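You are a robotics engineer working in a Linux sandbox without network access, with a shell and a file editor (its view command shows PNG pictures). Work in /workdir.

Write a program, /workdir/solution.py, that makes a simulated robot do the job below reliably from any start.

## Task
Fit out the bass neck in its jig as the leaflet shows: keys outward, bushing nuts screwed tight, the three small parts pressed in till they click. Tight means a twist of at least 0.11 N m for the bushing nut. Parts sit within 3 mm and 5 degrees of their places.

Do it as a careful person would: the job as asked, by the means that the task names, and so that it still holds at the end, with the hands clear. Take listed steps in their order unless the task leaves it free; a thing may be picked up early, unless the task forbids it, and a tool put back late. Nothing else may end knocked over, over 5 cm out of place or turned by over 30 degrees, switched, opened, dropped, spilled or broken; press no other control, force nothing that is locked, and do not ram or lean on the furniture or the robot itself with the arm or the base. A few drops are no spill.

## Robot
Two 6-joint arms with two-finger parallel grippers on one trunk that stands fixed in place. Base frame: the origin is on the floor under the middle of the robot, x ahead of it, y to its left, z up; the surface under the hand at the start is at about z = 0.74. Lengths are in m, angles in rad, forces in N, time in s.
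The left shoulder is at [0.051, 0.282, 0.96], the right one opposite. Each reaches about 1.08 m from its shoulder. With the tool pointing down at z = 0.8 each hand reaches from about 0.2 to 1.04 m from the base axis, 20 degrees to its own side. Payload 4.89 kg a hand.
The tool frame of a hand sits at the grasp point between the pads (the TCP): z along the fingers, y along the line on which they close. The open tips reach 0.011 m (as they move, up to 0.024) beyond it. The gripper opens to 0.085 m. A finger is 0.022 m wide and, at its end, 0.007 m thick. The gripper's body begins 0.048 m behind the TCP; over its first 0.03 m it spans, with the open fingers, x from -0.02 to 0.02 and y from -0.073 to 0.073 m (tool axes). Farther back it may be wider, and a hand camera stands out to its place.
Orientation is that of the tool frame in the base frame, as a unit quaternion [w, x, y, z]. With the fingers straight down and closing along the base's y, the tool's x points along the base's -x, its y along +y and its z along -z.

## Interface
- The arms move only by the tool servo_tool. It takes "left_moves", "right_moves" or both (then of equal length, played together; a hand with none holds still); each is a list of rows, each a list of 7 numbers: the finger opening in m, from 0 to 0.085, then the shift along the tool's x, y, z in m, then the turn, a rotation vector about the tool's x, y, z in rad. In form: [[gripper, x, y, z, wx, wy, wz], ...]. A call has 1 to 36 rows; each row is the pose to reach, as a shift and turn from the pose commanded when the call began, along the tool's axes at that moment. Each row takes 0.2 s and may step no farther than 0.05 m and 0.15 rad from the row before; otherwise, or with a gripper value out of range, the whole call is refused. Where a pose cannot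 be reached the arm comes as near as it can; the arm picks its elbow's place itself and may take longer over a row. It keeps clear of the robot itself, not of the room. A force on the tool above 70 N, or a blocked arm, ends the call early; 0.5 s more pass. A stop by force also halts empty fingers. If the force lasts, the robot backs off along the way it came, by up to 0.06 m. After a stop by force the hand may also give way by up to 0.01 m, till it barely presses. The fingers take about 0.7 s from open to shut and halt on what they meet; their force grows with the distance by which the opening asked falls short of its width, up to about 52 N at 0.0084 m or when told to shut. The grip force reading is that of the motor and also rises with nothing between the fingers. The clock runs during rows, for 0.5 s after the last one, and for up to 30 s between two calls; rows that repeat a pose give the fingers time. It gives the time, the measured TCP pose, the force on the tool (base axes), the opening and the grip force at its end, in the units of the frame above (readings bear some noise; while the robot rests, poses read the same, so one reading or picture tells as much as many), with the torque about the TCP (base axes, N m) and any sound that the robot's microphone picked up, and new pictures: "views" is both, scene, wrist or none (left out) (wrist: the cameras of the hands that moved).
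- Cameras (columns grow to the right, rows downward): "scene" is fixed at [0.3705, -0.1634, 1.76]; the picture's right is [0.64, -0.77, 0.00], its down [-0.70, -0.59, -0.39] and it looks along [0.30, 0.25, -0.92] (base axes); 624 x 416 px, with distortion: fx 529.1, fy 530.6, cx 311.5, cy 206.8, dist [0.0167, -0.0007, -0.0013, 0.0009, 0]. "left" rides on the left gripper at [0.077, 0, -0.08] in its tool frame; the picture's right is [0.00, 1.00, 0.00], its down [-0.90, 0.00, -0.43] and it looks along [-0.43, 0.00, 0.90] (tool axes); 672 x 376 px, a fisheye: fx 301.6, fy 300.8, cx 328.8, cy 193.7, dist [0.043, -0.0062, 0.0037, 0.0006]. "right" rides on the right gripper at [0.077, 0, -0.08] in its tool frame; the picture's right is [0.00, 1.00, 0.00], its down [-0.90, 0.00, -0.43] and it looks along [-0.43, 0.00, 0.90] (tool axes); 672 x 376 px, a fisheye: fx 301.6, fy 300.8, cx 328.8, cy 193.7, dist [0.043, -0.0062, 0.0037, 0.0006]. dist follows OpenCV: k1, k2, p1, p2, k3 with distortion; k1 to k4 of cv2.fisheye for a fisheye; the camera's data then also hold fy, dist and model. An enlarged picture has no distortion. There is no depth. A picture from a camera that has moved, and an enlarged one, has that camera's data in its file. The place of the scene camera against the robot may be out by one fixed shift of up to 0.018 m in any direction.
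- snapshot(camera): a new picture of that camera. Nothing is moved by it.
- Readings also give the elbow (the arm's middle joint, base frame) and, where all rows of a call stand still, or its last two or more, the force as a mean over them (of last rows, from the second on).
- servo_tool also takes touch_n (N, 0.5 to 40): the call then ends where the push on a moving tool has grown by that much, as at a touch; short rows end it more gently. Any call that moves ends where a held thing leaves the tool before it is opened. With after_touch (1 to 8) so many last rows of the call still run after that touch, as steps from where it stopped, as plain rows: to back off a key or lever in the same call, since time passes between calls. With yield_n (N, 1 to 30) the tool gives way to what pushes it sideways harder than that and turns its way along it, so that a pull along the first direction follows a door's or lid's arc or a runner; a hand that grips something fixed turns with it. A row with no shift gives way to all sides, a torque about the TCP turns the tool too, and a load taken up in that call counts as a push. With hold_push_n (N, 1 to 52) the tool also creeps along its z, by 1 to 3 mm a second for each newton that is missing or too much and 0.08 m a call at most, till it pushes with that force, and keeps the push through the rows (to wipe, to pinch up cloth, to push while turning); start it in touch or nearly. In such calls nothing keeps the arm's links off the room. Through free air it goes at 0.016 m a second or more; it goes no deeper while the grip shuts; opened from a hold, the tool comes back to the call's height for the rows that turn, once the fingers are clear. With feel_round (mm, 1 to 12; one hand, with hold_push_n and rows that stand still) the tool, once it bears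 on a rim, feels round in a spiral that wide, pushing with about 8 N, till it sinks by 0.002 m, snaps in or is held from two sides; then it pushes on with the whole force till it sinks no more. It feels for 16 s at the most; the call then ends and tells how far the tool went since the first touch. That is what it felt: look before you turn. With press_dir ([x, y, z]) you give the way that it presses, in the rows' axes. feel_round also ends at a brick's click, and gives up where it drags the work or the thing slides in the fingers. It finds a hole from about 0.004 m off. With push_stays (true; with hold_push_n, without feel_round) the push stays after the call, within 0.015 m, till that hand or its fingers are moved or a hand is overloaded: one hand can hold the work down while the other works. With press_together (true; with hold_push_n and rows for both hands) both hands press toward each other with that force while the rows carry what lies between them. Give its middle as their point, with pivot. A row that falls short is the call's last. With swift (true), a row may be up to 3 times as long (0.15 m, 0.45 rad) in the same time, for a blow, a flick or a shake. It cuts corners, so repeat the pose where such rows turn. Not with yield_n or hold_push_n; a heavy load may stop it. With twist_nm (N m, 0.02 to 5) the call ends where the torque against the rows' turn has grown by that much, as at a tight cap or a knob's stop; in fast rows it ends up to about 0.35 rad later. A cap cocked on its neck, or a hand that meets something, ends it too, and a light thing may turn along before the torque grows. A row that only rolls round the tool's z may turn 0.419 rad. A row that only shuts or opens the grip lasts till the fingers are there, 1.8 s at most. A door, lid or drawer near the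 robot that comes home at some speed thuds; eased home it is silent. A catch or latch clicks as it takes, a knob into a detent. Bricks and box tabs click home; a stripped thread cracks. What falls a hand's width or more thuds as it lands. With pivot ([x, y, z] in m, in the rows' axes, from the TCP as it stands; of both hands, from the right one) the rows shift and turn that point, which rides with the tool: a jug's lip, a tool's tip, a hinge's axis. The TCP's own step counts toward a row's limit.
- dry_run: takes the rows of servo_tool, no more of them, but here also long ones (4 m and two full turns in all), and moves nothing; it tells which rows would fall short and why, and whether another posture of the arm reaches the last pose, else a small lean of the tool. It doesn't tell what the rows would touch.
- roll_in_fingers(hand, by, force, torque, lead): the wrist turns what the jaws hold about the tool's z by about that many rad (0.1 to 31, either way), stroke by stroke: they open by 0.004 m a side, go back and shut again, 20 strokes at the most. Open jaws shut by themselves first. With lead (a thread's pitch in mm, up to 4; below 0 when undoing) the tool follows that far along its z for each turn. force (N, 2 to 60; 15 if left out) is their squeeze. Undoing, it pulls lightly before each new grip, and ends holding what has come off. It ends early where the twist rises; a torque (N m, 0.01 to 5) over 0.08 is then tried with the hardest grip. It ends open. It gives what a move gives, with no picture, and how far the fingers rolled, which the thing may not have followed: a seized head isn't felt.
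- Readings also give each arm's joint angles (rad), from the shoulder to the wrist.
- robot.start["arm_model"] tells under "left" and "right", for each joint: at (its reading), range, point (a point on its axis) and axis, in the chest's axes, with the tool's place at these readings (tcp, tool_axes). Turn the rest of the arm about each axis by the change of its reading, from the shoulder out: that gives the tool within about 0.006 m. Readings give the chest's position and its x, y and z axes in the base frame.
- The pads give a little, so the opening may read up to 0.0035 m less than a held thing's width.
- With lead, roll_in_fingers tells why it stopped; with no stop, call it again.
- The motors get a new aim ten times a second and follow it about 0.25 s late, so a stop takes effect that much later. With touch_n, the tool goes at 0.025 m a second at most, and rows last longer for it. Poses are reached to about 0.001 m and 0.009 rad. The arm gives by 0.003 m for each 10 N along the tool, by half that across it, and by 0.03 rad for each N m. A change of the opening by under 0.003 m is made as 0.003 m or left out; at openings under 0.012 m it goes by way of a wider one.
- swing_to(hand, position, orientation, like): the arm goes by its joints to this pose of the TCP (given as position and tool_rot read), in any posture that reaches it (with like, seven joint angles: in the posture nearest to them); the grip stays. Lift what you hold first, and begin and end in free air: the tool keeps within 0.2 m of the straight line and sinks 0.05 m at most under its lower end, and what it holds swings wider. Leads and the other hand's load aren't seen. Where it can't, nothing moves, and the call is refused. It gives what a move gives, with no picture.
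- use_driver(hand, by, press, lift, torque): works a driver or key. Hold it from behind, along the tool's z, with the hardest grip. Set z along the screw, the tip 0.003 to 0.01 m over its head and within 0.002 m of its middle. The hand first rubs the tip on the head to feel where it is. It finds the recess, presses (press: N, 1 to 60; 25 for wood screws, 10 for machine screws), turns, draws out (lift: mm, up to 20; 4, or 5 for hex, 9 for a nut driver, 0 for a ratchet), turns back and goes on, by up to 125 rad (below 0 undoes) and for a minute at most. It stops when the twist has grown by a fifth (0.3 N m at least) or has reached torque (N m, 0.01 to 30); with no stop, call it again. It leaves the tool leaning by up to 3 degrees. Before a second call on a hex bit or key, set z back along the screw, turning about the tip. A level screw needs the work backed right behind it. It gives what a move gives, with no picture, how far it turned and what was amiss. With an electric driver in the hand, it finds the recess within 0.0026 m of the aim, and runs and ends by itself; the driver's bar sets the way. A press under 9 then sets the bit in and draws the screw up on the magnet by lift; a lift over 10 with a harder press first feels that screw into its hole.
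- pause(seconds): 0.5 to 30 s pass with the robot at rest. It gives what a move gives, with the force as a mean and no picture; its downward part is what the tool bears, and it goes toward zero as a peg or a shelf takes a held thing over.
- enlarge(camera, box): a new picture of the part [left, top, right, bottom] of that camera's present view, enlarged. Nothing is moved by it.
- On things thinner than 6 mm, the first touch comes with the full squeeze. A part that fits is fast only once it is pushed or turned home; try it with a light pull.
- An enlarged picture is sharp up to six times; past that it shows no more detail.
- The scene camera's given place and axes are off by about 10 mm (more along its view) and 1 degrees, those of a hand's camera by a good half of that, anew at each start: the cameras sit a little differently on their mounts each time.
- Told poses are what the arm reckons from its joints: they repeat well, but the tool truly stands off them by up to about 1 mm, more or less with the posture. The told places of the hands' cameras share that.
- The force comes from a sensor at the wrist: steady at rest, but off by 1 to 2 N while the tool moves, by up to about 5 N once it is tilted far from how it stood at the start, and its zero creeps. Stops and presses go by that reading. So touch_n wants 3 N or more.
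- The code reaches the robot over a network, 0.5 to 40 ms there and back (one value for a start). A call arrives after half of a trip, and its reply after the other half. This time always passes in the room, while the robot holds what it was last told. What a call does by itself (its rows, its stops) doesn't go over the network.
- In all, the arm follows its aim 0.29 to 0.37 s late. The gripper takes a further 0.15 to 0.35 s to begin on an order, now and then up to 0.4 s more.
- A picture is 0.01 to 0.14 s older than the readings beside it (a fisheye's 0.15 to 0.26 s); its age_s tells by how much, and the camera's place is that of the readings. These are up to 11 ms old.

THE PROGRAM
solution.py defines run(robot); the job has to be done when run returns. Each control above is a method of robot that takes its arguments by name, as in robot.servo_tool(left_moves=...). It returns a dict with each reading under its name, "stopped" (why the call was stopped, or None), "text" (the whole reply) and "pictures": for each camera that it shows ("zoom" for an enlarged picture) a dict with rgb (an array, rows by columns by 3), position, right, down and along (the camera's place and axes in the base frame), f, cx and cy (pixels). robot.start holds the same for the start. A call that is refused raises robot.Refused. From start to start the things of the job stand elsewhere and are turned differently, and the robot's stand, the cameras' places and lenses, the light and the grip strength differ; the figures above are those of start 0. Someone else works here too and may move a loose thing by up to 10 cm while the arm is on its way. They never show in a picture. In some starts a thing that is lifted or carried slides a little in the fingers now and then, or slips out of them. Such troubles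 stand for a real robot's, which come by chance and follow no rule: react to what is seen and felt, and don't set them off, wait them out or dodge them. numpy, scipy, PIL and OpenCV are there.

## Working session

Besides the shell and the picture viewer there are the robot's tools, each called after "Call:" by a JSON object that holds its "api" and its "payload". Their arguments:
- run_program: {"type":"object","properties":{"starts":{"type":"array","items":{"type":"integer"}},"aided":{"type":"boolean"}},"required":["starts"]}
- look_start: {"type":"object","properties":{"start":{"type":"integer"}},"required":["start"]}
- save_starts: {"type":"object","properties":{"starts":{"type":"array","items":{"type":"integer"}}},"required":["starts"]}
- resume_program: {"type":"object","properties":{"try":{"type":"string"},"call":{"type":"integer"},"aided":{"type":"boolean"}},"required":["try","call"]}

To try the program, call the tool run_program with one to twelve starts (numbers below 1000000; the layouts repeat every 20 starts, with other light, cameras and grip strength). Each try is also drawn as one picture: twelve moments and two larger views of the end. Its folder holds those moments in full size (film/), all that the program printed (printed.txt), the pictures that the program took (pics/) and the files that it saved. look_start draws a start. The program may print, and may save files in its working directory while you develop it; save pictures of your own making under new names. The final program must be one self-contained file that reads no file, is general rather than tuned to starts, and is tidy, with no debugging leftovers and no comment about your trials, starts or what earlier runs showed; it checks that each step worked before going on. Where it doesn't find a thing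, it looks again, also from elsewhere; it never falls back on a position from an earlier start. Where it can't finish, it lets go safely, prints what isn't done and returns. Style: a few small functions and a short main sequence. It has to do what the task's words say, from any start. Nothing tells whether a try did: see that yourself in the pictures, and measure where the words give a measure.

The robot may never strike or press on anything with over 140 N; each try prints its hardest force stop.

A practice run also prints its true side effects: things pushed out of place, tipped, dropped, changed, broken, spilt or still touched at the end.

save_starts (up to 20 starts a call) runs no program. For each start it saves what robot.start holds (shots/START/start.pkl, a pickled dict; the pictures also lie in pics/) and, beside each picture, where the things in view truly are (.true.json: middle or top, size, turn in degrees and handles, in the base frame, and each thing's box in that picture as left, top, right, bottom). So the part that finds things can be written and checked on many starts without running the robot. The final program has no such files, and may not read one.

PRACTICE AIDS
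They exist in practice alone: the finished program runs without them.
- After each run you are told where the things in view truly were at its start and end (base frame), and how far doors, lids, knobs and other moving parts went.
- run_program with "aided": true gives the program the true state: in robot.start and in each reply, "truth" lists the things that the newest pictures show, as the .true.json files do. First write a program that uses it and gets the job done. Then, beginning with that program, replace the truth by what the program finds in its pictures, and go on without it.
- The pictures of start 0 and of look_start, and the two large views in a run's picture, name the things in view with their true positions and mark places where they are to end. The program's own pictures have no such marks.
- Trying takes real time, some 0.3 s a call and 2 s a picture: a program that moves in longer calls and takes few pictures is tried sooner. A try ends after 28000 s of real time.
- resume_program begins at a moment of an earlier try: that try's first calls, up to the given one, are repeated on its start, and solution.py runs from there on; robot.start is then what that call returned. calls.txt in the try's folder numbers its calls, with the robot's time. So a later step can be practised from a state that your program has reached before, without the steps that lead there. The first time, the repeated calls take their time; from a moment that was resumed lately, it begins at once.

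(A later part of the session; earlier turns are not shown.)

```bash
cd /workdir && kill 15671; cat src/c_vision.py src/d_hand.py
```

```text
# ---------------------------------------------------------------- pictures

BINS = 8
CAMERA = pose([0.077, 0, -0.08], np.array([[0, -0.9026, -0.4305], [1, 0, 0], [0, -0.4305, 0.9026]]))


class View:
    """An enlarged picture with its camera, and what stands in the way in it."""

    def __init__(self, picture, told_axes, hand):
        self.rgb, self.f, self.centre = picture["rgb"], picture["f"], np.array([picture["cx"], picture["cy"]])
        axes = rot(rotvec(np.array([picture["right"], picture["down"], picture["along"]]).T))
        self.told_tool = pose(picture["position"] - told_axes @ CAMERA[:3, 3], told_axes)
        self.on_tool = pose(CAMERA[:3, 3], told_axes.T @ axes)
        self.fingers = hand_shape(round(hand.width / MM))
        self.place(hand.world, hand.mount)

    def place(self, world, mount):
        """Puts the camera where the corrections for its arm and for its mount say."""
        self.tool = world @ self.told_tool
        self.T = self.tool @ pose(self.on_tool[:3, 3] + mount[:3], rot(mount[3:]) @ self.on_tool[:3, :3])

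    @property
    @lru_cache(12)
    def image(self):
        return cv2.GaussianBlur(np.sqrt(self.rgb.astype(np.float32) + 10), (0, 0), 0.8)

    @property
    def eye(self):
        return self.T[:3, 3]

    def project(self, points):
        local = (np.asarray(points) - self.eye) @ self.T[:3, :3]
        return self.centre + self.f * local[..., :2] / np.maximum(local[..., 2:], 1e-3)

    def shows(self, points, margin=4):
        pixels = self.project(points)
        return np.all((pixels > margin) & (pixels < np.array(self.rgb.shape[1::-1]) - margin), axis=-1)

    def sample(self, image, points):
        pixels = self.project(points).astype(np.float32)
        return cv2.remap(image, pixels[..., 0], pixels[..., 1], cv2.INTER_LINEAR)

    def free(self, points, others=()):
        """Which points are in the picture and hidden neither by the hand nor by the others."""
        free = self.shows(points)
        for shape, T in [(self.fingers, self.tool), *others]:
            free &= ~shape.hides(apply(inv(T), points), apply(inv(T), self.eye))
        return free

    def outline(self, shape, T, others=()):
        """The visible edge points of a shape at T, with their pixels, normals and lengths in pixels."""
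        points, spans = shape.edges(apply(inv(T), self.eye))
        free = self.free(apply(T, points), others)
        points, spans = points[free], spans[free]
        pixels = self.project(apply(T, points))
        along = self.project(apply(T, points + spans)) - pixels
        length = norm(along, axis=1) + 1e-9
        return points, pixels, along[:, ::-1] * [1, -1] / length[:, None], length

    def nearest_edges(self, pixels, normals, reach):
        """The offset along each normal to the likeliest edge within reach, and its contrast."""
        if not len(pixels):
            return np.zeros(0), np.zeros(0)
        steps = np.arange(-reach - 1.5, reach + 1.6, 0.5)
        profile = 0
        for side in (-1, 0, 1):
            grid = (pixels + side * normals[:, ::-1] * [1, -1])[:, None] + normals[:, None] * steps[:, None]
            profile += cv2.remap(self.image, grid.astype(np.float32), None, cv2.INTER_LINEAR,
                                 borderMode=cv2.BORDER_REPLICATE) / 3
        slope = norm(profile[:, 4:] - profile[:, :-4], axis=2)
        before, here, after, steps = slope[:, :-2], slope[:, 1:-1], slope[:, 2:], steps[3:-3]
        merit = ((here > before) & (here >= after)) * np.sqrt(here.clip(0, 1.5)) * np.exp(-0.85 * (steps / reach) ** 2)
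        best = np.arange(len(pixels)), merit.argmax(1)
        bend = np.minimum(before[best] - 2 * here[best] + after[best], -1e-6)
        found = merit[best] > 0
        return (steps[best[1]] + 0.25 * (before[best] - after[best]) / bend) * found, here[best] * found

    def matches(self, shape, T, reach, others=()):
        """Model points, the pixels where their edges were found, their normals and weights."""
        points, pixels, normals, length = self.outline(shape, T, others)
        offset, contrast = self.nearest_edges(pixels, normals, reach)
        weight = np.sqrt((contrast / 0.6).clip(0, 1) * (length / 3).clip(0, 1))
        return points, pixels + normals * offset[:, None], normals, weight

    def misfit(self, T, points, pixels, normals):
        return np.sum((self.project(apply(T, points)) - pixels) * normals, 1)

    def slopes(self, points, normals):
        """How the offset along each normal grows with a shift of its point."""
        local = (points - self.eye) @ self.T[:3, :3]
        inward = -np.sum(normals * local[:, :2], 1) / local[:, 2]
        return self.f / local[:, 2:] * np.c_[normals, inward] @ self.T[:3, :3].T

    def pixels_per_mm(self, point):
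        return self.f * MM / norm(point - self.eye)

    @lru_cache(8)
    def field(self, shrink):
        """For each direction, how much more of an edge there is at each pixel than round about it."""
        image = cv2.resize(self.image, None, fx=1 / shrink, fy=1 / shrink, interpolation=cv2.INTER_AREA)
        du, dv = (cv2.Sobel(image, -1, k, 1 - k, scale=0.25) for k in (1, 0))
        uu, uv, vv = (np.einsum("ijk,ijk->ij", a, b) for a, b in ((du, du), (du, dv), (dv, dv)))
        angle, strength = np.arctan2(2 * uv, uu - vv), (uu + vv) / (uu + vv + 0.25)
        maps = []
        for k in range(BINS):
            edge = strength * np.exp(5 * (np.cos(angle - 2 * np.pi * k / BINS) - 1)).astype(np.float32)
            edge = cv2.GaussianBlur(cv2.dilate(edge, np.ones((3, 3))), (0, 0), 0.8)
            maps.append((100 * (edge - 0.7 * cv2.blur(edge, (21, 21)))).round().astype(np.int8))
        return np.array(maps)

    def scores(self, shape, T, shifts, others=()):
        """The length of the shape's edges, in millimetres, that the view bears out at each shift, and their whole length."""
        points, pixels, normals, length = self.outline(shape, T, others)
        scale = self.pixels_per_mm(apply(T, shape.middle))
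        shrink = max(1, round(scale / 2))
        field = self.field(shrink)
        u, v = (((pixels[:, [k]] + self.slopes(apply(T, points), np.eye(2)[[k] * len(points)]) @ shifts.T + 0.5) / shrink)
                .astype(int).clip(0, field.shape[2 - k] - 1) for k in (0, 1))
        bins = np.round(np.arctan2(normals[:, 1], normals[:, 0]) / np.pi * BINS).astype(int) % BINS
        return length / scale @ field[bins[:, None], v, u] / 100, length.sum() / scale


def square(half, pitch):
    ticks = np.arange(-half, half + pitch / 2, pitch)
    return level(list(product(ticks, ticks)), 0)


def ranked(entries):
    return sorted(entries, key=lambda entry: -entry[0])


def scan(views, shape, poses, shifts, others=()):
    """Each pose at the best of the shifts, with its score; the best first."""
    found = []
    for T in poses:
        seen, whole = (sum(terms) for terms in zip(*(view.scores(shape, T, shifts, others) for view in views)))
        found.append((seen.max() / (whole + 10), pose(shifts[seen.argmax()]) @ T))
    return ranked(found)


def climb(views, shape, T, stride, sizes, others=()):
    """The score and the pose that strides in height, roll, pitch and yaw lead to from T."""
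    for size in sizes:
        moves = size * np.multiply(list(product((0, -1, 1), repeat=4)), stride)
        poses = [raised(turned(T, apply(T, shape.middle), T[:3, :3] @ move[1:]), move[0]) for move in moves]
        score, T = scan(views, shape, poses, square(size * stride[0], size * stride[0] / 5), others)[0]
    return score, T


LYING = np.array([20 * MM, 20 * MM, 0.01 * MM, 1e-4, 1e-4, 1])
RESTING = np.array([20 * MM, 20 * MM, 0.7 * MM, 0.04, 0.04, 1])
AFLOAT = np.array([20 * MM, 20 * MM, 10 * MM, 0.01, 0.01, 0.1])
ASLANT = np.array([20 * MM, 20 * MM, 20 * MM, 0.2, 0.2, 1])


def refine(views, shape, T, slack=LYING, reaches=(3, 2, 1.2, 0.7, 0.4), others=(), frame=None):
    """The pose near T that fits the views best. Slack is how far it may shift and turn along
    the axes of frame; reaches, in millimetres, how far off an edge may lie in each round."""
    frame = pose(apply(T, shape.middle)) if frame is None else frame
    local, change = inv(frame) @ T, np.zeros(6)
    for reach in reaches:
        pixels = [max(2, reach * view.pixels_per_mm(apply(T, shape.middle))) for view in views]
        found = [view.matches(shape, T, wide, others) for view, wide in zip(views, pixels)]
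        for _ in range(3):
            rows, errors = [np.diag(1 / slack)], [change / slack]
            for view, wide, (points, targets, normals, weight) in zip(views, pixels, found):
                error = view.misfit(T, points, targets, normals)
                weight = weight / np.hypot(1, 3 * error / wide) * 2 / wide
                slope = view.slopes(apply(T, points), normals) @ frame[:3, :3]
                lever = apply(inv(frame) @ T, points) - change[:3]
                rows.append(np.c_[slope, np.cross(lever, slope)] * weight[:, None])
                errors.append(error * weight)
            change -= np.linalg.lstsq(np.concatenate(rows), np.concatenate(errors), rcond=None)[0]
            T = frame @ pose(change[:3], rot(change[3:])) @ local
    return T


def evidence(views, shape, T, others=(), reach=0.5):
    """The share of the shape's visible edges that the views bear out, from 0 to 1."""
    seen = total = 0
    for view in views:
        _, pixels, normals, length = view.outline(shape, T, others)
        scale = view.pixels_per_mm(apply(T, shape.middle))
        wide = max(1.5, reach * scale)
        offset, contrast = view.nearest_edges(pixels, normals, wide)
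        seen += length @ ((contrast / 0.6).clip(0, 1) * np.exp(-(offset / wide) ** 2)) / scale
        total += length.sum() / scale
    return seen / (total + 10)


# ---------------------------------------------------------------- hands

OPEN = 0.085
CRUISE = TABLE + 0.14


def aim(target, distance, yaw, lean):
    """The tool pose whose camera sees the target clear of the fingers, along yaw, leaning from the vertical."""
    sight = rot(yaw * Z) @ rot(-lean * Y) @ -Z
    R = tool_pose((0, 0, 0), yaw, lean - 0.22)[:3, :3]
    return pose(target - distance * sight - R @ CAMERA[:3, 3], R)


class Hand:
    """One arm with its gripper and camera. Its poses are in the frame that both hands share."""

    def __init__(self, robot, side):
        self.robot, self.side, self.reply = robot, side, robot.start
        model, turning = robot.start["arm_model"][side], [0, 1, 3, 4, 5, 6]
        chest = pose(robot.start["chest position"], np.array(robot.start["chest axes"]).T)
        self.joints = apply(chest, np.array(model["point"])[turning])
        self.axes = np.array(model["axis"])[turning] @ chest[:3, :3].T
        self.rest_angles = np.array(model["at"])[turning]
        self.rest = chest @ pose(model["tcp"], np.array(model["tool_axes"]).T)
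        self.sign = np.sign(self.joints[0, 1])
        self.world, self.mount = np.eye(4), np.zeros(6)
        self.offsets = [robot.start["pictures"][side]["position"] - apply(self.reading, CAMERA[:3, 3])]
        self.opening, self.commanded, self.load, self.heard = OPEN, self.told, None, ""

    def read(self, name):
        return np.array(self.reply[f"{self.side}_{name}"])

    @property
    def reading(self):
        return pose(self.read("position"), Rotation.from_quat(self.read("tool_rot")[[1, 2, 3, 0]]).as_matrix())

    @property
    def told(self):
        """The reading, less the offset by which it stands off the camera's told place."""
        return pose(np.mean(self.offsets, 0)) @ self.reading

    @property
    def T(self):
        return self.world @ self.told

    @property
    def width(self):
        return float(self.read("grip_width"))

    @property
    def holds(self):
        return self.width > self.opening + 2.5 * MM

    def heading(self, T):
        """The direction in which the arm stands out to reach T."""
        out = (T[:3, 3] - 0.26 * T[:3, 2] - self.joints[0])[:2]
        return np.arctan2(out[1], out[0]) + self.sign * np.arcsin(min(1, 0.133 / norm(out)))

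    def coordinates(self, T):
        """Position, lean and yaw of T, the yaw counted as the last joint would turn."""
        lean = swing(-Z, T[:3, 2])
        yaw, heading = yaw_of(rot(-lean) @ T[:3, :3] @ DOWN), self.heading(T)
        return np.r_[T[:3, 3], lean, heading + wrap(yaw - heading)]

    def chain(self, angles):
        T, points, axes = np.eye(4), [], []
        for point, axis, R in zip(self.joints, self.axes, rot(self.axes * (angles - self.rest_angles)[:, None])):
            points.append(apply(T, point))
            axes.append(T[:3, :3] @ axis)
            T = T @ pose(point - R @ point, R)
        return T @ self.rest, np.array(points), np.array(axes)

    def reaches(self, T):
        """Tells whether the arm is at ease at T, with its wrist well away from the other arm."""
        heading = self.heading(T)
        q = np.array([-self.sign * heading, 0.4, 1.6, 2.0, 1.57, self.sign * (self.coordinates(T)[6] - heading)])
        for _ in range(20):
            F, points, axes = self.chain(q)
            error = np.r_[T[:3, 3] - F[:3, 3], rotvec(T @ inv(F))]
            if abs(error).max() < 1e-3:
                apart = norm(points[3:, :2] - points[0, :2] * [1, -1], axis=1).min() > 0.38
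                return apart and q[1] > -0.5 and 0.35 < q[2] < 2.78 and 0.4 < q[4] < 2.74 and abs(q[5]) < 2.9
            J = np.c_[np.cross(axes, F[:3, 3] - points), axes].T
            step = J.T @ np.linalg.solve(J @ J.T + 1e-4 * np.eye(6), error)
            q += step / max(1, 2 * abs(step).max())
        return False

    def play(self, path, **options):
        """Runs through the told poses of path; tells whether nothing stopped the hand."""
        while path:
            shares = int(np.ceil(max(np.divide(gap(self.commanded, path[0]), (0.045, 0.145)))))
            first = inv(self.commanded) @ path[0]
            steps = [pose(first[:3, 3] * k / shares, rot(rotvec(first) * k / shares)) for k in range(1, shares)][:15]
            steps, path = steps + [inv(self.commanded) @ T for T in path[:20]], path[20:]
            rows = [[float(v) for v in (self.opening, *T[:3, 3], *rotvec(T))] for T in steps]
            self.reply = self.robot.servo_tool(**{f"{self.side}_moves": rows}, views="none", **options)
            self.heard += str(self.reply.get("heard", ""))
            if self.reply.get("heard") or self.reply["stopped"] and "as much as was asked" not in str(self.reply["stopped"]): log("  [", str(self.reply["stopped"])[:150], "| heard", self.reply.get("heard", ""), "]")  #D
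            self.commanded = self.commanded @ steps[-1]
            distance, angle = gap(self.commanded, self.told)
            if self.reply["stopped"] or distance > 3 * MM or angle > 0.03:
                self.commanded = self.told
            if self.load and "left the tool" in str(self.reply["stopped"]):
                raise Trouble(f"the {self.load.thing.kind.name} has slipped out")
            if self.reply["stopped"]:
                return False
        return True

    def path(self, *goals, step=0.035):
        """Told poses that ease from one goal to the next."""
        poses, a = [], self.coordinates(self.commanded)
        for goal in goals:
            b = self.coordinates(inv(self.world) @ goal)
            turn = norm((b - a)[3:6]) + abs(b - a)[6]
            count = int(np.ceil(1.5 * max(norm((b - a)[:3]) / step, turn / 0.14, 0.1)))
            t = np.arange(1, count + 1)[:, None] / count
            poses += [pose(c[:3], rot(c[3:6]) @ rot(c[6] * Z) @ DOWN) for c in a + (b - a) * t * t * (3 - 2 * t)]
            a = b
        return poses

    def move(self, *goals, step=0.035, rest=0, **options):
        path = self.path(*goals, step=step)
        return self.play(path + path[-1:] * rest, **options)

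    def travel(self, goal, rest=2):
        """Goes to the goal above everything that lies on the bench."""
        here = self.world @ self.commanded
        if gap(here, goal)[0] < 0.03 and gap(here, goal)[1] < 0.2:
            return self.move(goal, rest=rest)
        way = [raised(T, max(0, CRUISE - T[2, 3])) for T in (here, goal)]
        return self.move(*way, goal, rest=rest)

    def skim(self, goal, lift_at):
        """Goes to the goal over one flat hump, no higher than lift_at asks for each pose on the straight way."""
        line = [self.commanded, *self.path(goal)]
        heights = maximum_filter([T[2, 3] + max(0, lift_at(self.world @ T)) for T in line], 3)
        heights = np.minimum(np.maximum.accumulate(heights), np.maximum.accumulate(heights[::-1])[::-1])
        order = np.arange(len(line))
        heights = (heights - 0.015 * abs(order - order[:, None])).max(1)
        way = [raised(T, height - T[2, 3]) for T, height in zip(line, heights)]
        return self.move(self.world @ way[0]) and self.play(way[1:]) and self.move(goal, rest=2)

    def settle(self, goal, within=0.3 * MM):
        """Goes to the goal; the joints stick and slip, so it takes a few nudges to stand right over it."""
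        self.move(goal, step=0.01, rest=2)
        for _ in range(8):
            miss = (goal[:3, 3] - self.T[:3, 3]) * [1, 1, 0]
            if norm(miss) < within:
                break
            self.play([pose(0.6 * miss) @ self.commanded] * 2)

    def rise(self, by, step=0.01, up=Z, **options):
        """Moves up or down from where the hand is aimed; tells whether nothing stopped it."""
        count = int(np.ceil(abs(by) / step + 1e-9))
        return self.play([pose(up * by * (k + 1) / count) @ self.commanded for k in range(count)], **options)

    def touch_down(self, height, step=1.5 * MM, force=4, up=Z):
        """Goes down to a height; tells whether the hand met something on the way."""
        return not self.rise(height - self.T[2, 3], step, up, touch_n=force)

    def push(self, force):
        self.play([self.commanded] * 6, hold_push_n=force)
        self.commanded = self.told

    def roll(self, by, **options):
        """Turns what the fingers hold; tells whether it has come tight."""
        self.reply = self.robot.roll_in_fingers(hand=self.side, by=by, **options)
        self.opening, self.commanded = self.width, self.told
        log("rolled", self.reply.get("fingers rolled"), self.reply["stopped"], self.reply.get("heard", ""))  #D
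        return "rose to the torque" in str(self.reply["stopped"])

    def grip(self, opening):
        self.opening = float(np.clip(opening, 0, OPEN))
        self.play([self.commanded] * 4)

    def look(self, target, span):
        """An enlarged picture that takes in about span metres round the target."""
        lens = self.robot.start["pictures"][self.side]
        sight = apply(inv(self.T @ pose(self.mount[:3]) @ CAMERA), target)
        off = np.arctan2(norm(sight[:2]), sight[2])
        bent = off * (1 + lens["dist"] @ off ** np.array([2, 4, 6, 8]))
        middle = [lens["cx"], lens["cy"]] + lens["f"] * bent * sight[:2] / (norm(sight[:2]) + 1e-9)
        size = np.array(lens["rgb"].shape[1::-1])
        half = np.clip(lens["f"] * np.arctan(span / 2 / norm(sight)), size[0] / 12, size[0] / 3) * np.array([1, 0.5])
        middle = np.clip(middle, half, size - half)
        box = [int(v) for v in (*(middle - half), *(middle + half))]
        picture = self.robot.enlarge(camera=self.side, box=box)["pictures"]["zoom"]
        self.offsets.append(picture["position"] - apply(self.reading, CAMERA[:3, 3]))
        return View(picture, self.told[:3, :3], self)
```

```bash
cd /workdir && cat src/e_jig.py src/f_bench.py
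```

```text
# ---------------------------------------------------------------- the bench from above

CELL = 3 * MM
UPTURNED = pose(25 * MM * Z, rot(np.pi * X))


def plan(views, middle, half, others=()):
    """A level grid round a point, the edges that the views show on it, as complex numbers
    whose angle is twice that of the edge's normal, and their strength in any direction."""
    x, y = (np.arange(-round(reach / CELL) * 2, round(reach / CELL) * 2 + 1) * CELL / 2 for reach in half)
    grid = middle + np.stack([*np.meshgrid(x, y), np.zeros((len(y), len(x)))], -1)
    total = strength = count = 0
    for view in views:
        seen = view.shows(grid)
        seen[seen] = view.free(grid[seen], others)
        seen = cv2.erode(seen.astype(np.float32), np.ones((5, 5)))
        image = view.sample(cv2.GaussianBlur(view.image, (0, 0), 0.5 * view.pixels_per_mm(middle)), grid)
        edges = np.sum((cv2.Sobel(image, -1, 1, 0, scale=0.25) + 1j * cv2.Sobel(image, -1, 0, 1, scale=0.25)) ** 2, 2)
        edges *= seen / (abs(edges) + 0.5)
        total, strength, count = total + edges, strength + abs(edges), count + seen
    return grid[::2, ::2], total / np.maximum(count, 1), strength / np.maximum(count, 1)


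def spot(views, shape, middle, half, others, side=np.eye(4)):
    """Poses on the table at which the outline of a big thing, lying on one side, matches the views; the best first."""
    grid, edges, _ = plan(views, middle, half, others)
    edges = gaussian_filter(edges, 2)[::2, ::2]
    size = [fft.next_fast_len(n + round(shape.radius / CELL)) for n in edges.shape]
    spectrum, found = fft.fft2(edges, size), []
    points, spans = shape.edges(100 * side[2, :3])
    for yaw in np.radians(np.arange(0, 360, 2)):
        T = pose(R=rot(yaw * Z)) @ side @ pose(-shape.middle * [1, 1, 0])
        along, stamp = spans @ T[:2, :3].T @ [1, 1j], np.zeros(size, np.complex64)
        cells = np.round(apply(T, points) / CELL).astype(int)
        np.add.at(stamp, (cells[:, 1] % size[0], cells[:, 0] % size[1]), -along ** 2 / (abs(along) + 1e-9))
        score = fft.ifft2(spectrum * fft.fft2(stamp).conj()).real[:len(edges), :edges.shape[1]]
        found.append((score.max(), pose([*grid.reshape(-1, 3)[score.argmax(), :2], TABLE]) @ T))
    return [T for _, T in ranked(found)]


def find_big(views, shape, middle, half, slack=LYING, others=()):
    """The evidence for a big thing within half of the middle, and its pose."""
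    fits = [refine(views, shape, T, slack, (6, 4, 3, 2, 1.5, 1))
            for T in spot(views, shape, middle, half, others)[:6]]
    return ranked((evidence(views, shape, T, reach=1), T) for T in fits)[0]


def find_aslant(views, shape, middle, half, others):
    """The same for a long thing that may lie across others, and on its face."""
    fits = [(0, None)]
    for height, side in product((0.015, 0.04), (np.eye(4), UPTURNED)):
        T = raised(spot(views, shape, middle + height * Z, half, others, side)[0], height + 0.01)
        near = sorted(views, key=lambda view: -view.shows(apply(T, shape.cloud)).sum())[:8]
        for U in (T, turned(T, apply(T, shape.middle), np.pi * Z)):
            U = climb(near, shape, U, (8 * MM, 0.08, 0.03, 0.017), (2, 2, 1, 1, 0.5, 0.5))[1]
            U = refine(near, shape, U, ASLANT, (3, 3, 2, 2, 1.5, 1))
            fits = ranked([*fits, (evidence(near, shape, U, reach=1), U)])
            log("  aslant", height, f"{evidence(near, shape, U, reach=1):.2f}", pp(U))  #D
            if fits[0][0] > 0.65:
                return fits[0]
    return fits[0]


def calibrate(views, shape, guess):
    """The error of a camera's mount, and the pose of a level, fixed thing as that arm reckons it."""
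    def misfits(x, found, slack):
        for view in views:
            view.place(np.eye(4), x[:6])
        T = guess @ pose(x[6:9], rot(x[9:]))
        return np.concatenate([view.misfit(T, *match[:3]) * match[3] for view, match in found] + [x / slack])

    x, poses = np.zeros(12), [scan([view], shape, [guess], square(0.024, 2 * MM))[0][1] for view in views]
    for height, reaches in ((0.01 * MM, (6, 4, 3, 2, 1.5, 1)), (2 * MM, (3, 2, 1.5, 1)), (2 * MM, (1.5, 1))):
        fits = [(view, refine([view], shape, T, AFLOAT, reaches)) for view, T in zip(views, poses)]
        found = [(view, view.matches(shape, T, 2)) for view, T in fits if evidence([view], shape, T, reach=1) > 0.7]
        if len(found) < 4:
            raise Trouble("the jig's plate is not seen well enough to measure by")
        terms = found, np.array([0.02] * 6 + [0.1, 0.1, height, 0.002, 0.002, 1])
        x = least_squares(misfits, x, x_scale=0.01, args=terms).x
        x = least_squares(misfits, x, x_scale=0.01, args=terms, loss="cauchy", f_scale=0.5).x
        misfits(x, *terms)
        poses = [guess @ pose(x[6:9], rot(x[9:]))] * len(views)
    return x[:6], poses[0]


# ---------------------------------------------------------------- the things on the bench

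ROUND = range(0, 360, 30)
ROOM, HEADROOM = 4.5 * MM, 20 * MM


@dataclass(eq=False)
class Kind:
    """A sort of thing, in millimetres and degrees.

    lies: its ways to rest, each a tilt, the side that is down, and the range of yaws that look different
    hold: for fitting, its width between the pads and the height of the fingertips
    places, yaws: the places along its x axis that suit that hold, the best first, and the yaws of the tool
    turns: the yaws at which it may be seated
    pivot: for standing it up, the place along its z axis, its width there, how far the fingertips
        pass that place and how far the hand leans
    entry: a shift along its base that sets it on the rim, how far over its seat it then stands,
        and how far it sinks at least when it goes in
    """
    name: str
    shape: Shape
    count: int = 1
    lies: tuple = ()
    hold: tuple = ()
    places: tuple = (0,)
    yaws: tuple = (0, 180)
    turns: tuple = (0,)
    pivot: tuple = ()
    entry: tuple = ()

    @property
    def is_round(self):
        return len(self.yaws) > 2

    def grips(self):
        """The poses of the tool, in the thing's frame, in which it is held for fitting, with their merits."""
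        width, tips = np.multiply(self.hold, MM)
        for place, yaw in product(self.places, self.yaws):
            yield -0.02 * abs(place - self.places[0]), tool_pose([place * MM, 0, tips + tip_reach(width)], np.radians(yaw))

    def rests(self, tilt, down, span):
        """The poses in which it rests in one way on the level z = 0, with its axis over the origin."""
        R = rot(np.radians(tilt) * Y) @ rot(-np.radians(down) * Z)
        T = pose([*-R[:2, 2] * self.shape.middle[2], -(self.shape.points @ R[2]).min()], R)
        step = min(0.3, 4.5 * MM / norm(apply(T, self.shape.points)[:, :2], axis=1).max())
        return [pose(R=rot(yaw * Z)) @ T for yaw in np.arange(0, np.radians(span), step)]


JIG = Kind("jig", jig_shape())
BOARD = Kind("parts board", board_shape())
NECK = Kind("bass neck", neck_shape(), hold=(47.4, 5), places=(225, 205, 245, 185, 265))
HEAD = Kind("machine head", head_shape(), 4, ((0, 0, 360), (102, 0, 360), (102, 180, 360), (100, -90, 360)),
            hold=(9.5, 26), yaws=ROUND, pivot=(35, 9.5, 2.5, 25), entry=(-3.5, 6, 3))
NUT = Kind("bushing nut", nut_shape(), 4, ((0, 0, 60), (180, 0, 60), (109, 0, 360), (99, 30, 360), (55, 0, 360)),
           hold=(16, 7.5), yaws=range(30, 360, 60), turns=ROUND, pivot=(5, 21.9, 3, 25), entry=(-3.5, 29.3, 20))
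STRING_NUT = Kind("string nut", string_nut_shape(), 1,
                  ((90, 0, 360), (0, 0, 180), (180, 0, 180), (90, 25, 360), (90, -25, 360)),
                  hold=(6, 7), yaws=(90, 270), turns=(0, 180), pivot=(5.5, 42.8, 0, 10), entry=(3.5, 6.4, 5))
COVER = Kind("truss rod cover", cover_shape(), 1, ((0, 0, 360), (180, 0, 360)),
             hold=(22, 4.5), places=(4,), pivot=(2.5, 6.2, 0, 40), entry=(-3.5, 5, 1.2))
RETAINER = Kind("string retainer", retainer_shape(), 1, ((0, 0, 1), (180, 0, 1), (90, 0, 360), (64, 0, 360)),
                hold=(15.9, 10), yaws=ROUND, turns=ROUND, pivot=(15, 15.9, 1.5, 29), entry=(-3.5, 8, 2))
PARTS = HEAD, NUT, STRING_NUT, COVER, RETAINER


@dataclass(eq=False)
class Thing:
    """A thing at its pose. Once it is in its seat, it tells the step, the hand and the grip that put it there."""
    kind: Kind
    T: np.ndarray
    step: object = None
    hand: Hand = None
    grip: np.ndarray = None
    done: bool = False

    @property
    def middle(self):
        return apply(self.T, self.kind.shape.middle)

    @property
    def core(self):
        return apply(self.T, self.kind.shape.middle * Z)

    @property
    def points(self):
        return apply(self.T, self.kind.shape.points)

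    @property
    def on_table(self):
        return self.T[2, 3] < TABLE + 4 * MM and tilt_of(self.T) < 0.04

    def distance(self, points):
        return self.kind.shape.distance(apply(inv(self.T), points))


class Bench:
    """Both hands, and what is known to lie before them."""

    def __init__(self, robot):
        self.hands, self.refused = [Hand(robot, "left"), Hand(robot, "right")], robot.Refused
        self.things, self.ground = [], np.array([[0.0, 0.2], [0.0, -0.2]])
        self.lost_at, self.neck_place, self.failed_at = None, None, []

    def add(self, thing):
        """Notes a thing. The ground between the things and from them to the robot is taken to be clear."""
        self.things.append(thing)
        points = np.r_[self.ground, thing.points[:, :2], thing.points[:, :2] * [0, 1]]
        self.ground = points[ConvexHull(points).vertices]
        if thing.kind is NECK and self.neck_place is None:
            self.neck_place = thing.T

    def drop(self, thing):
        self.things.remove(thing)
        self.lost_at = thing.middle

    def all(self, kind):
        return [thing for thing in self.things if thing.kind is kind]

    def one(self, kind):
        return self.all(kind)[0]

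    def loose(self, kinds):
        return [thing for thing in self.things if thing.kind in kinds and not thing.step]

    def used_for(self, step):
        return next((thing for thing in self.things if thing.step is step), None)

    def solids(self, near, *but, within=0.12):
        """The shapes and poses of the things near a point."""
        return [(t.kind.shape, t.T) for t in self.things
                if t not in but and norm(t.middle - near) < t.kind.shape.radius + within]

    def levels(self, near):
        """The heights of the tops on which a part at this place may rest."""
        heights, tops = TABLE + np.arange(0, 0.06, 0.5 * MM), set()
        for place in near[:2] + np.r_[ring(0.012, corners=8), [[0, 0]]]:
            column = np.c_[np.tile(place, (len(heights), 1)), heights - 0.25 * MM]
            inside = np.any([t.distance(column) < 0 for t in self.things if t.kind not in PARTS], axis=0)
            tops.add(heights[inside].max(initial=TABLE))
        return sorted(tops)

    def clearance(self, T, opening):
        """The least gap between a hand at T and the things, up to 2 cm."""
        hand = hand_shape(round(opening / MM), whole=True)
        points = apply(T, hand.cloud)
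        gaps = [0.02, 4 * (points[:, 2].min() - TABLE)]
        for shape, place in self.solids(T[:3, 3], within=0.2):
            local = apply(inv(place), points)
            local = local[np.all((local > shape.points.min(0) - 0.02) & (local < shape.points.max(0) + 0.02), 1)]
            if len(local):
                gaps += [shape.distance(local, 4).min(), hand.distance(apply(inv(T) @ place, shape.points), 4).min()]
        return min(gaps)

    def beyond(self, points):
        """How far each point lies outside the known ground."""
        fence = ConvexHull(self.ground).equations
        return (points[:, :2] @ fence[:, :2].T + fence[:, 2]).max(1)

    def exposure(self, T, opening=OPEN):
        """How far a hand at T stands out over unknown ground. Tall things stand only behind the jig, leaning back."""
        points = apply(T, hand_shape(round(opening / MM), whole=True).points)
        out, height = self.beyond(points), points[:, 2] - TABLE
        behind = points[:, 0] - self.one(JIG).points[:, 0].max()
        return (np.where(height > 0.1, np.minimum(out, behind), out) - 0.3 * height).max()

    def headroom(self, hand):
        """A function that tells how far the hand at a pose has to rise for it and its load to pass over the things."""
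        def cells(points):
            return tuple(np.round(points[:, :2] / 0.01).astype(int).T)

        def lift_at(T):
            points = apply(T, carried)
            unknown = TABLE + 0.06 * (incomplete | (self.beyond(points) > 0.04))
            return (np.maximum(relief[cells(points)], unknown) - points[:, 2]).max() + HEADROOM

        carried = np.r_[hand_shape(round(hand.width / MM), whole=True).cloud,
                        apply(hand.load.held, hand.load.thing.kind.shape.cloud)]
        incomplete = sum(kind.count for kind in (NECK, *PARTS)) > len(self.things) - len(self.all(BOARD))
        cloud = np.concatenate([apply(thing.T, thing.kind.shape.cloud) for thing in self.things])
        relief = np.zeros((300, 300))
        np.maximum.at(relief, cells(cloud), cloud[:, 2])
        relief = maximum_filter(relief, 5, mode="wrap")
        return lift_at

    def ease(self, hand, T, opening):
        """How well a pose suits a hand, as a number up to 0; minus infinity where it will not do."""
        room = self.clearance(T, opening) if hand.reaches(T) else 0
        if room < 0.8 * MM:
            return -np.inf
        twist, across = hand.coordinates(T)[6] - hand.heading(T), -hand.sign * T[1, 3]
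        failures = sum(np.all(np.less(gap(T, U), (0.01, 0.2))) for U in self.failed_at)
        return (200 * min(room - ROOM, 0) - 2500 * max(0, self.exposure(T, opening) - 0.005) ** 2
                - 0.03 * twist ** 2 - 0.5 * max(0, across) - 2 * failures)

    def nearest_first(self, point):
        return self.hands[::1 if point[1] > -0.05 else -1]

    def park(self, hand):
        home = tool_pose([0.42, 0.6 * hand.sign, 1.05])
        if gap(hand.T, home)[0] > 0.02:
            hand.travel(home, rest=0)

    def go(self, hand, goal):
        """Takes a hand to a pose, with the other one out of its way. A load is carried low."""
        self.park(self.hands[hand is self.hands[0]])
        free = hand.skim(goal, self.headroom(hand)) if hand.load else hand.travel(goal)
        if free and gap(hand.T, goal)[0] > 3 * MM:
            free = hand.move(goal, rest=2)
        if not free or gap(hand.T, goal)[0] > 4 * MM:
            log("short", pp(goal), mm(hand.T[:3, 3] - goal[:3, 3]), hand.read("joint angles"), hand.reply["text"][:200])  #D
            raise Trouble(f"the {hand.side} hand has not got to where it should")
```

```bash
cd /workdir && cat src/g_survey.py src/h_handle.py
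```

```text
# ---------------------------------------------------------------- finding

LIKELY, CONFIRMED, SURE = 0.55, 0.78, 1.0


def find_jig(bench, hand):
    """Finds the jig, and measures by it the camera's mount and the arm's offset."""
    for place in ((0.62, 0.1), (0.55, -0.15), (0.55, 0.3)):
        target = np.r_[place, TABLE]
        bench.go(hand, aim(target, 0.42, 0, 0.2))
        sure, guess = find_big([hand.look(target, 0.55)], JIG.shape, target + 0.024 * Z, (0.25, 0.3), AFLOAT)
        if sure > 0.7:
            break
    else:
        raise Trouble("the jig is not found")
    plate = apply(guess, 0.024 * Z)
    yaw = hand.heading(tool_pose(plate))
    stands = [tool_pose(plate + 0.2 * Z, yaw + a) for a in (2.35, 0.8, -0.8, -2.35)]
    stands += [tool_pose(plate + 0.06 * Z, yaw + a) for a in (-2.35, -0.8, 0.8, 2.35)]
    stands += [tool_pose(plate + 0.13 * Z + side * Y, yaw) for side in (-0.09, 0.09)]
    stands += [aim(plate, 0.24, yaw + a, 0.8) for a in (-0.7, 0.7)]
    views = [hand.look(plate, 0.25) for T in stands if hand.reaches(T) and hand.move(T, rest=2)]
    hand.mount, T = calibrate(views, JIG.shape, guess)
    if not bench.things:
        bench.add(Thing(JIG, pose([*T[:2, 3], TABLE], rot(yaw_of(T) * Z))))
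    hand.world = pose(bench.one(JIG).T[:3, 3] - T[:3, 3])


def look_at(bench, target, span, distance, yaws):
    """A picture of a place, from the steepest stand that is safe, or no picture."""
    for (farther, lean), hand, yaw in product(((1, 0.3), (1.2, 0.55), (1.5, 0.8)), bench.nearest_first(target), yaws):
        T = aim(target, distance * farther, yaw, lean)
        if bench.exposure(T, hand.opening) < 0 and hand.reaches(T):
            bench.go(hand, T)
            return [hand.look(target, span)]
    return []


def look_round(bench, target, span):
    """Pictures of a place from its left and from its right."""
    return sum((look_at(bench, target, span, 0.2, side * np.array([0.9, 0.5, 1.4])) for side in (1, -1)), [])


def survey(bench, middle, half, yaw):
    """Pictures that cover the bench within half of the middle."""
    views = []
    along, across = (np.linspace(0.1 - reach, reach - 0.1, int(np.ceil(reach / 0.07)) - 1) for reach in half)
    for k, y in enumerate(across):
        for x in along[::(-1) ** k]:
            views += look_at(bench, middle + [x, y, 0], 0.33, 0.3, [yaw])
    return views


def spots(bench, views, middle, half):
    """Places where the views show a small cluster of edges that no known big thing explains, the likeliest first."""
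    grid, _, busy = plan(views, middle, half)
    busy = busy[::2, ::2]
    known = np.zeros(busy.shape, np.uint8)
    for thing in bench.things:
        if thing.kind not in PARTS:
            points = apply(thing.T, thing.kind.shape.samples[:, :3])
            for u, v in np.round((points - grid[0, 0])[:, :2] / CELL).astype(int):
                cv2.circle(known, (int(u), int(v)), 1, 1, -1)
    busy *= 1 - known
    lump = gaussian_filter(busy, 2.8) - gaussian_filter(busy, 9)
    peaks = (lump == maximum_filter(lump, 7)) & (lump > 0.08)
    return grid[peaks][np.argsort(-lump[peaks])]


def judge(views, kind, T, others):
    """The merit of a part at T, and that part. It is high where the views bear the part out better than
    right beside it, and nil where the part would lie inside something."""
    shape, thing = kind.shape, Thing(kind, T)
    if any(other.distance(apply(inv(place), thing.points)).min() < -3 * MM for other, place in others):
        return 0, thing
    along = np.cross(np.cross(Z, T[:3, 1]), Z)
    sides = [side / norm(side) for side in (along, -along, np.cross(along, Z), np.cross(Z, along))]
    beside = max(evidence(views, shape, pose(side * (np.ptp(thing.points @ side) + 2 * MM)) @ T, others) for side in sides)
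    score = scan(views[:2], shape, [T], np.zeros((1, 3)), others)[0][0]
    return score + evidence(views, shape, T, others) - 0.5 * beside, thing


def identify(bench, views, kinds, near, spread, leaning=False):
    """The merit of the part that best explains what the views show near a point, and that part.
    With leaning, it may also rest otherwise than it would on a level top."""
    others, levels, fits = bench.solids(near, within=0.07), bench.levels(near), [(0, None)]
    views = [view for view in views if view.free(near + level(ring(0.015, corners=4), 0)).all()]
    views = sorted(views, key=lambda view: norm(view.project(near) - view.centre))[:4]
    for rank, kind in product(range(5), kinds):
        if not views or rank >= len(kind.lies) or fits[0][0] > SURE:
            continue
        poses = [pose([*near[:2], height]) @ T for height in levels for T in kind.rests(*kind.lies[rank])]
        shifts = square(min(spread, kind.shape.radius - 4 * MM), 1.5 * MM)
        for score, T in scan(views[:2], kind.shape, poses, shifts, others)[:2]:
            for U in (T, turned(T, apply(T, kind.shape.middle), np.pi * Z)) if score > 0.15 else ():
                U = refine(views, kind.shape, U, RESTING, (2, 1.4, 1, 0.7, 0.4), others)
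                fits = ranked([*fits, judge(views, kind, U, others)])
    for merit, thing in fits[:4]:
        if leaning and merit > 0 and fits[0][0] < SURE:
            kind, turn = thing.kind, min(0.15, 2.5 * MM / thing.kind.shape.radius)
            T = climb(views, kind.shape, thing.T, (2 * MM, turn, turn, turn), (2, 2, 1, 1, 0.5), others)[1]
            merit, thing = judge(views, kind, refine(views, kind.shape, T, ASLANT, (1, 0.7, 0.4), others), others)
            fits = ranked([*fits, (merit - 0.12, thing)])
    return fits[0]


def examine(bench, kinds, near):
    """Looks closely at a place; notes and gives the part that lies there, if there is one."""
    views = look_round(bench, near, 0.12)
    merit, thing = identify(bench, views, kinds, near, 0.012, leaning=True)
    log("examine", f"{merit:.2f}", thing and (thing.kind.name, pp(thing.T)), [v.n for v in views])  #D
    if merit < CONFIRMED:
        return None
    if tilt_of(thing.T) < 0.07:
        thing.T = turned(thing.T, thing.middle, swing(thing.T[:3, 2], Z))
    bench.add(thing)
    return thing


def missing(bench, kinds):
    return [kind for kind in kinds if len(bench.all(kind)) < kind.count]


def find_neck_and_board(bench, views, kinds, middle, half):
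    for kind in missing(bench, kinds):
        terms, others = (views, kind.shape, middle + 0.005 * Z, half), bench.solids(middle, within=1)
        sure, T = find_big(*terms, others=others)
        log("big", kind.name, f"{sure:.2f}", pp(T))  #D
        if kind is NECK and sure < 0.7:
            sure, T = ranked([(sure, T), find_aslant(*terms, others)])[0]
        if sure > 0.55:
            bench.add(Thing(kind, T))


def find_parts(bench, views, kinds, middle, half):
    """Examines the spots that look much like a missing part, and then those that look a little like one."""
    def worth_a_look(near):
        parts = [thing for thing in bench.things if thing.kind in PARTS]
        return missing(bench, kinds) and all(t.distance([[*near[:2], t.middle[2]]]) > 6 * MM for t in parts)

    def look_closer(guess):
        examine(bench, sorted(missing(bench, kinds), key=lambda kind: kind is not guess.kind), guess.core)

    doubts = []
    for near in filter(worth_a_look, spots(bench, views, middle, half)):
        merit, guess = identify(bench, views, missing(bench, kinds), near, 0.02)
        if merit > LIKELY: log("spot", f"{merit:.2f}", guess.kind.name, pp(guess.T))  #D
        if merit > 0.85:
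            look_closer(guess)
        elif merit > LIKELY:
            doubts.append((merit, guess))
    for _, guess in ranked(doubts)[:10]:
        if worth_a_look(guess.core):
            look_closer(guess)


def search(bench, kinds):
    """Looks for what is missing: round the place of the last loss, then all over the bench, from three sides."""
    middle = bench.one(JIG).T[:3, 3] + [-0.03, -0.14, 0.01]
    areas = [(middle, np.array([0.3, 0.5]), yaw) for yaw in (0, 0.6, -0.6)]
    if bench.lost_at is not None and NECK not in missing(bench, kinds):
        areas.insert(0, (np.r_[bench.lost_at[:2], middle[2]], np.array([0.15, 0.15]), 0))
    for middle, half, yaw in areas:
        views = survey(bench, middle, half, yaw) if missing(bench, kinds) else []
        if views:
            log("survey", len(views), [v.n for v in views[:1]])  #D
            find_neck_and_board(bench, views, [kind for kind in kinds if kind not in PARTS], middle, half + 0.06)
            find_parts(bench, views, [kind for kind in kinds if kind in PARTS], middle, half + 0.03)


def take_stock(bench):
    for hand in bench.hands[::-1]:
        find_jig(bench, hand)
    search(bench, (NECK, BOARD, *PARTS))


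# ---------------------------------------------------------------- handling

CAMERA_UP, CAMERA_DOWN = np.radians([-62, 43])
UPRIGHT, INVERTED = np.radians([15, 160])


@dataclass
class Load:
    """A held thing, its width and its pose in the tool's frame."""
    thing: Thing
    width: float
    held: np.ndarray


def best(options, trouble):
    """The rest of the option with the greatest merit."""
    options = ranked(option for option in options if option[0] > -np.inf)
    if not options:
        raise Trouble(trouble)
    log("merit", f"{options[0][0]:.2f} of", len(options))  #D
    return options[0][1:]


def look_between(hand, kind, T):
    """A picture of the part of a thing that lies at the fingertips of a tool at T."""
    return hand.look(apply(T, 0.02 * Z), min(0.2, 3 * kind.shape.radius + 0.04))


def pick(bench, hand, thing, grip, width, room=ROOM, low=False):
    """Takes a thing with the tool at the pose grip in its frame; low is a light grip close over the top that it lies on."""
    kind, others = thing.kind, bench.solids(thing.middle, thing)
    hand.opening = width + 2 * room
    across = (thing.T @ grip)[:3, 1]
    up = (Z - across[2] * across) / (1 - across[2] ** 2)
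    bench.go(hand, pose(0.045 * up) @ thing.T @ grip)
    view = look_between(hand, kind, thing.T @ grip)
    found = refine([view], kind.shape, thing.T, LYING, (2, 1.2, 0.7, 0.4), others)
    log("pick", hand.side, kind.name, view.n, f"e {evidence([view], kind.shape, found, others):.2f}", mm(apply(found, kind.shape.middle) - thing.middle), f"yaw {np.degrees(yaw_of(thing.T @ grip @ pose(R=DOWN))):.0f}")  #D
    snap("pick", [view], [(kind.shape, found)])  #D
    if evidence([view], kind.shape, found, others) < 0.35:
        raise Trouble(f"the {kind.name} is not where it was")
    thing.T, T = found, found @ grip
    hand.settle(pose(0.04 * up) @ T, within=1 * MM)
    touched = hand.touch_down(T[2, 3] + 4 * MM, step=5 * MM, up=up)
    if not touched:
        hand.settle(pose(4 * MM * up) @ T, within=0.5 * MM)
        touched = hand.touch_down(T[2, 3] - 3 * MM * low, up=up)
    log("  down", touched, mm(hand.T[:3, 3] - T[:3, 3]))  #D
    if touched and hand.T[2, 3] > T[2, 3] + 2 * MM:
        raise Trouble(f"the fingers land on something at the {kind.name}")
    if touched:
        hand.rise(tip_reach(width) - tip_reach(hand.opening) + 0.4 * MM)
    hand.grip(width - 5 * MM if low else 0)
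    held = inv(grip)
    held[[0, 2], 3] = (inv(hand.T) @ thing.T)[[0, 2], 3]
    hand.load = Load(thing, max(hand.width, width), held)
    log("  grip", mm(hand.width), "of", mm(width), hand.read("grip_force"), hand.read("contact_force"), mm(hand.T[:3, 3] - T[:3, 3]))  #D
    bench.drop(thing)
    if not (hand.holds and hand.rise(0.03) and hand.holds):
        raise Trouble(f"the {kind.name} is not in the hand")


def carry(bench, hand, goal):
    """Brings the load to a pose. Where the neck has to be turned round, that is done in front of the jig."""
    goal = goal @ inv(hand.load.held)
    if hand.load.thing.kind is NECK and gap(hand.T, goal)[1] > 0.5:
        place = [bench.one(JIG).T[0, 3] - 0.07, goal[1, 3], CRUISE]
        for T in (hand.T, goal):
            bench.go(hand, pose(place, T[:3, :3]))
    bench.go(hand, goal)
    if not hand.holds:
        raise Trouble(f"the {hand.load.thing.kind.name} has slipped out")


def release(hand, room=ROOM):
    hand.grip(hand.load.width + 2 * room)
    hand.load = None
    hand.rise(0.04)


def resting_places(bench, hand, pitch):
    """Poses of the tool, at a pitch, in which its load is down on a free part of the bench, with their merits."""
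    load, jig = hand.load, bench.one(JIG).T[:3, 3]
    places = np.array([[max(0.34, jig[0] - x), jig[1] - y, TABLE + 0.01]
                       for x in (0.14, 0.19, 0.24) for y in np.arange(-0.15, 0.46, 0.05)])
    room = np.min([thing.distance(places) for thing in bench.things], axis=0).clip(0, 0.08)
    worth = 30 * room - norm(places - hand.T[:3, 3], axis=1)
    tips = level(rect(-0.011, 0.011, 0, 0), tip_reach(load.width))
    points = np.r_[apply(load.held, load.thing.kind.shape.points), tips]
    for k, yaw in product(np.argsort(-worth)[:8], np.radians(ROUND)):
        T = tool_pose((0, 0, 0), yaw, pitch)
        T[:3, 3] = [*(places[k] - apply(T @ load.held, load.thing.kind.shape.middle))[:2], TABLE - apply(T, points)[:, 2].min()]
        top_away = (T @ load.held)[0, 2]
        yield worth[k] - 0.5 * top_away + bench.ease(hand, raised(T, 2 * MM), load.width + 4 * ROOM), T


def set_down(bench, hand, pitch=0.0):
    """Lays the load down: the neck where it was first found, a part on a free place."""
    load = hand.load
    if load.thing.kind is NECK:
        load.thing.T = bench.neck_place
    else:
        load.thing.T = best(resting_places(bench, hand, pitch), "there is no free place on the bench")[0] @ load.held
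    carry(bench, hand, raised(load.thing.T, 0.025))
    hand.touch_down(hand.T[2, 3] - 0.018, step=5 * MM) or hand.touch_down(hand.T[2, 3] - 0.012)
    log("set down", pp(load.thing.T), mm(hand.T[:3, 3] - (load.thing.T @ inv(load.held))[:3, 3]), f"yaw {np.degrees(yaw_of(hand.T @ pose(R=DOWN))):.0f} pitch {np.degrees(pitch):.0f}")  #D
    snap("down", [look_between(hand, load.thing.kind, hand.T)], [(load.thing.kind.shape, hand.T @ load.held)])  #D
    release(hand, 2 * ROOM)
    bench.add(load.thing)


def turning_holds(thing):
    """Ways to take a part that does not stand by a leaning hand, and to turn it toward upright."""
    tilt, up = tilt_of(thing.T), thing.T[:3, 2]
    (along, width, depth), lean = np.multiply(thing.kind.pivot[:3], MM), np.radians(thing.kind.pivot[3])
    point = apply(thing.T, along * Z)
    height = point[2] - thing.points[:, 2].min() - 0.5 * MM
    aside = max(-6 * MM, 11 * MM - (height - depth * np.cos(lean)) / np.sin(lean))
    inverted = tilt > INVERTED
    tops = np.arctan2(*thing.T[1::-1, 0]) + np.radians([*thing.kind.turns, 180]) if inverted else [np.arctan2(up[1], up[0])]
    for top, side in product(tops, (1, -1)):
        T = tool_pose(point, top + np.pi * (side > 0), side * lean) @ pose([-side * aside, 0, depth - tip_reach(width)])
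        pitch = np.clip(side * (lean - tilt), CAMERA_UP, CAMERA_DOWN)
        left = tilt - abs(pitch - side * lean)
        if (thing.kind.is_round or abs(T[:3, 1] @ thing.T[:3, 1]) > 0.98) and left < 0.45 or inverted:
            yield 4 - left, T, width, pitch


def pinches(thing):
    """Ways to take a part from straight above, also with the fingers off its middle, and to leave it as it lies."""
    tilt = tilt_of(thing.T)
    ahead = thing.T[:3, 2 if UPRIGHT < tilt < INVERTED else 0]
    any_way = thing.kind.is_round and not UPRIGHT < tilt < INVERTED
    usual = thing.T[2, 3] + thing.kind.hold[1] * MM if tilt < UPRIGHT else thing.middle[2] - 2 * MM
    heights = {usual, np.clip(thing.points[:, 2].max() - 4 * MM, usual, usual + 4 * MM)}
    for yaw, aside, tips in product(range(0, 360, 15 if any_way else 90), (0, -7 * MM, 7 * MM), heights):
        T = tool_pose([*thing.core[:2], tips], np.arctan2(ahead[1], ahead[0]) + np.radians(yaw))
        across = apply(inv(T), thing.points[thing.points[:, 2] > tips])[:, 1]
        width = np.ptp(across)
        yield -30 * abs(aside) - 40 * (tips - usual), T @ pose([aside, across.min() + width / 2, -tip_reach(width)]), width, 0


def hold_options(bench, thing):
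    """Ways to take a part and lay it down again: their merit, the hand, its pose, the width, the room and the last pitch."""
    holds = [*pinches(thing), *(turning_holds(thing) if tilt_of(thing.T) > UPRIGHT else ())]
    return [(worth + bench.ease(hand, T, width + 2 * room), hand, T, width, room, pitch)
            for hand, room, (worth, T, width, pitch) in product(bench.hands, (ROOM, 2.5 * MM), holds)]


def shift(bench, thing):
    """Brings a part to a free place, and nearer to upright if it can."""
    hand, T, width, room, pitch = best(hold_options(bench, thing), f"the {thing.kind.name} is out of the fingers' reach")
    pick(bench, hand, thing, inv(thing.T) @ T, width, room, low=pitch != 0)
    set_down(bench, hand, pitch)


def let_go(bench):
    """Frees the hands after trouble, and lifts them. A neck that has fallen may have scattered the loose parts."""
    for hand in bench.hands:
        if hand.load:
            hand.grip(hand.opening)
        if hand.load and not hand.holds:
            for thing in bench.loose(PARTS) if hand.load.thing.kind is NECK else ():
                bench.drop(thing)
            bench.lost_at, width, hand.load = hand.T[:3, 3], hand.load.width, None
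            hand.grip(width + 2 * ROOM)
        hand.rise(max(0.001, CRUISE - hand.T[2, 3]))
        if hand.load:
            set_down(bench, hand, np.arcsin(-hand.T[2, 0]))


def withdraw(bench):
    """Takes the hands away; what one of them still holds is lowered till it rests, and let go."""
    for hand in bench.hands:
        if hand.load:
            hand.touch_down(TABLE, step=5 * MM)
            release(hand)
        bench.park(hand)
```

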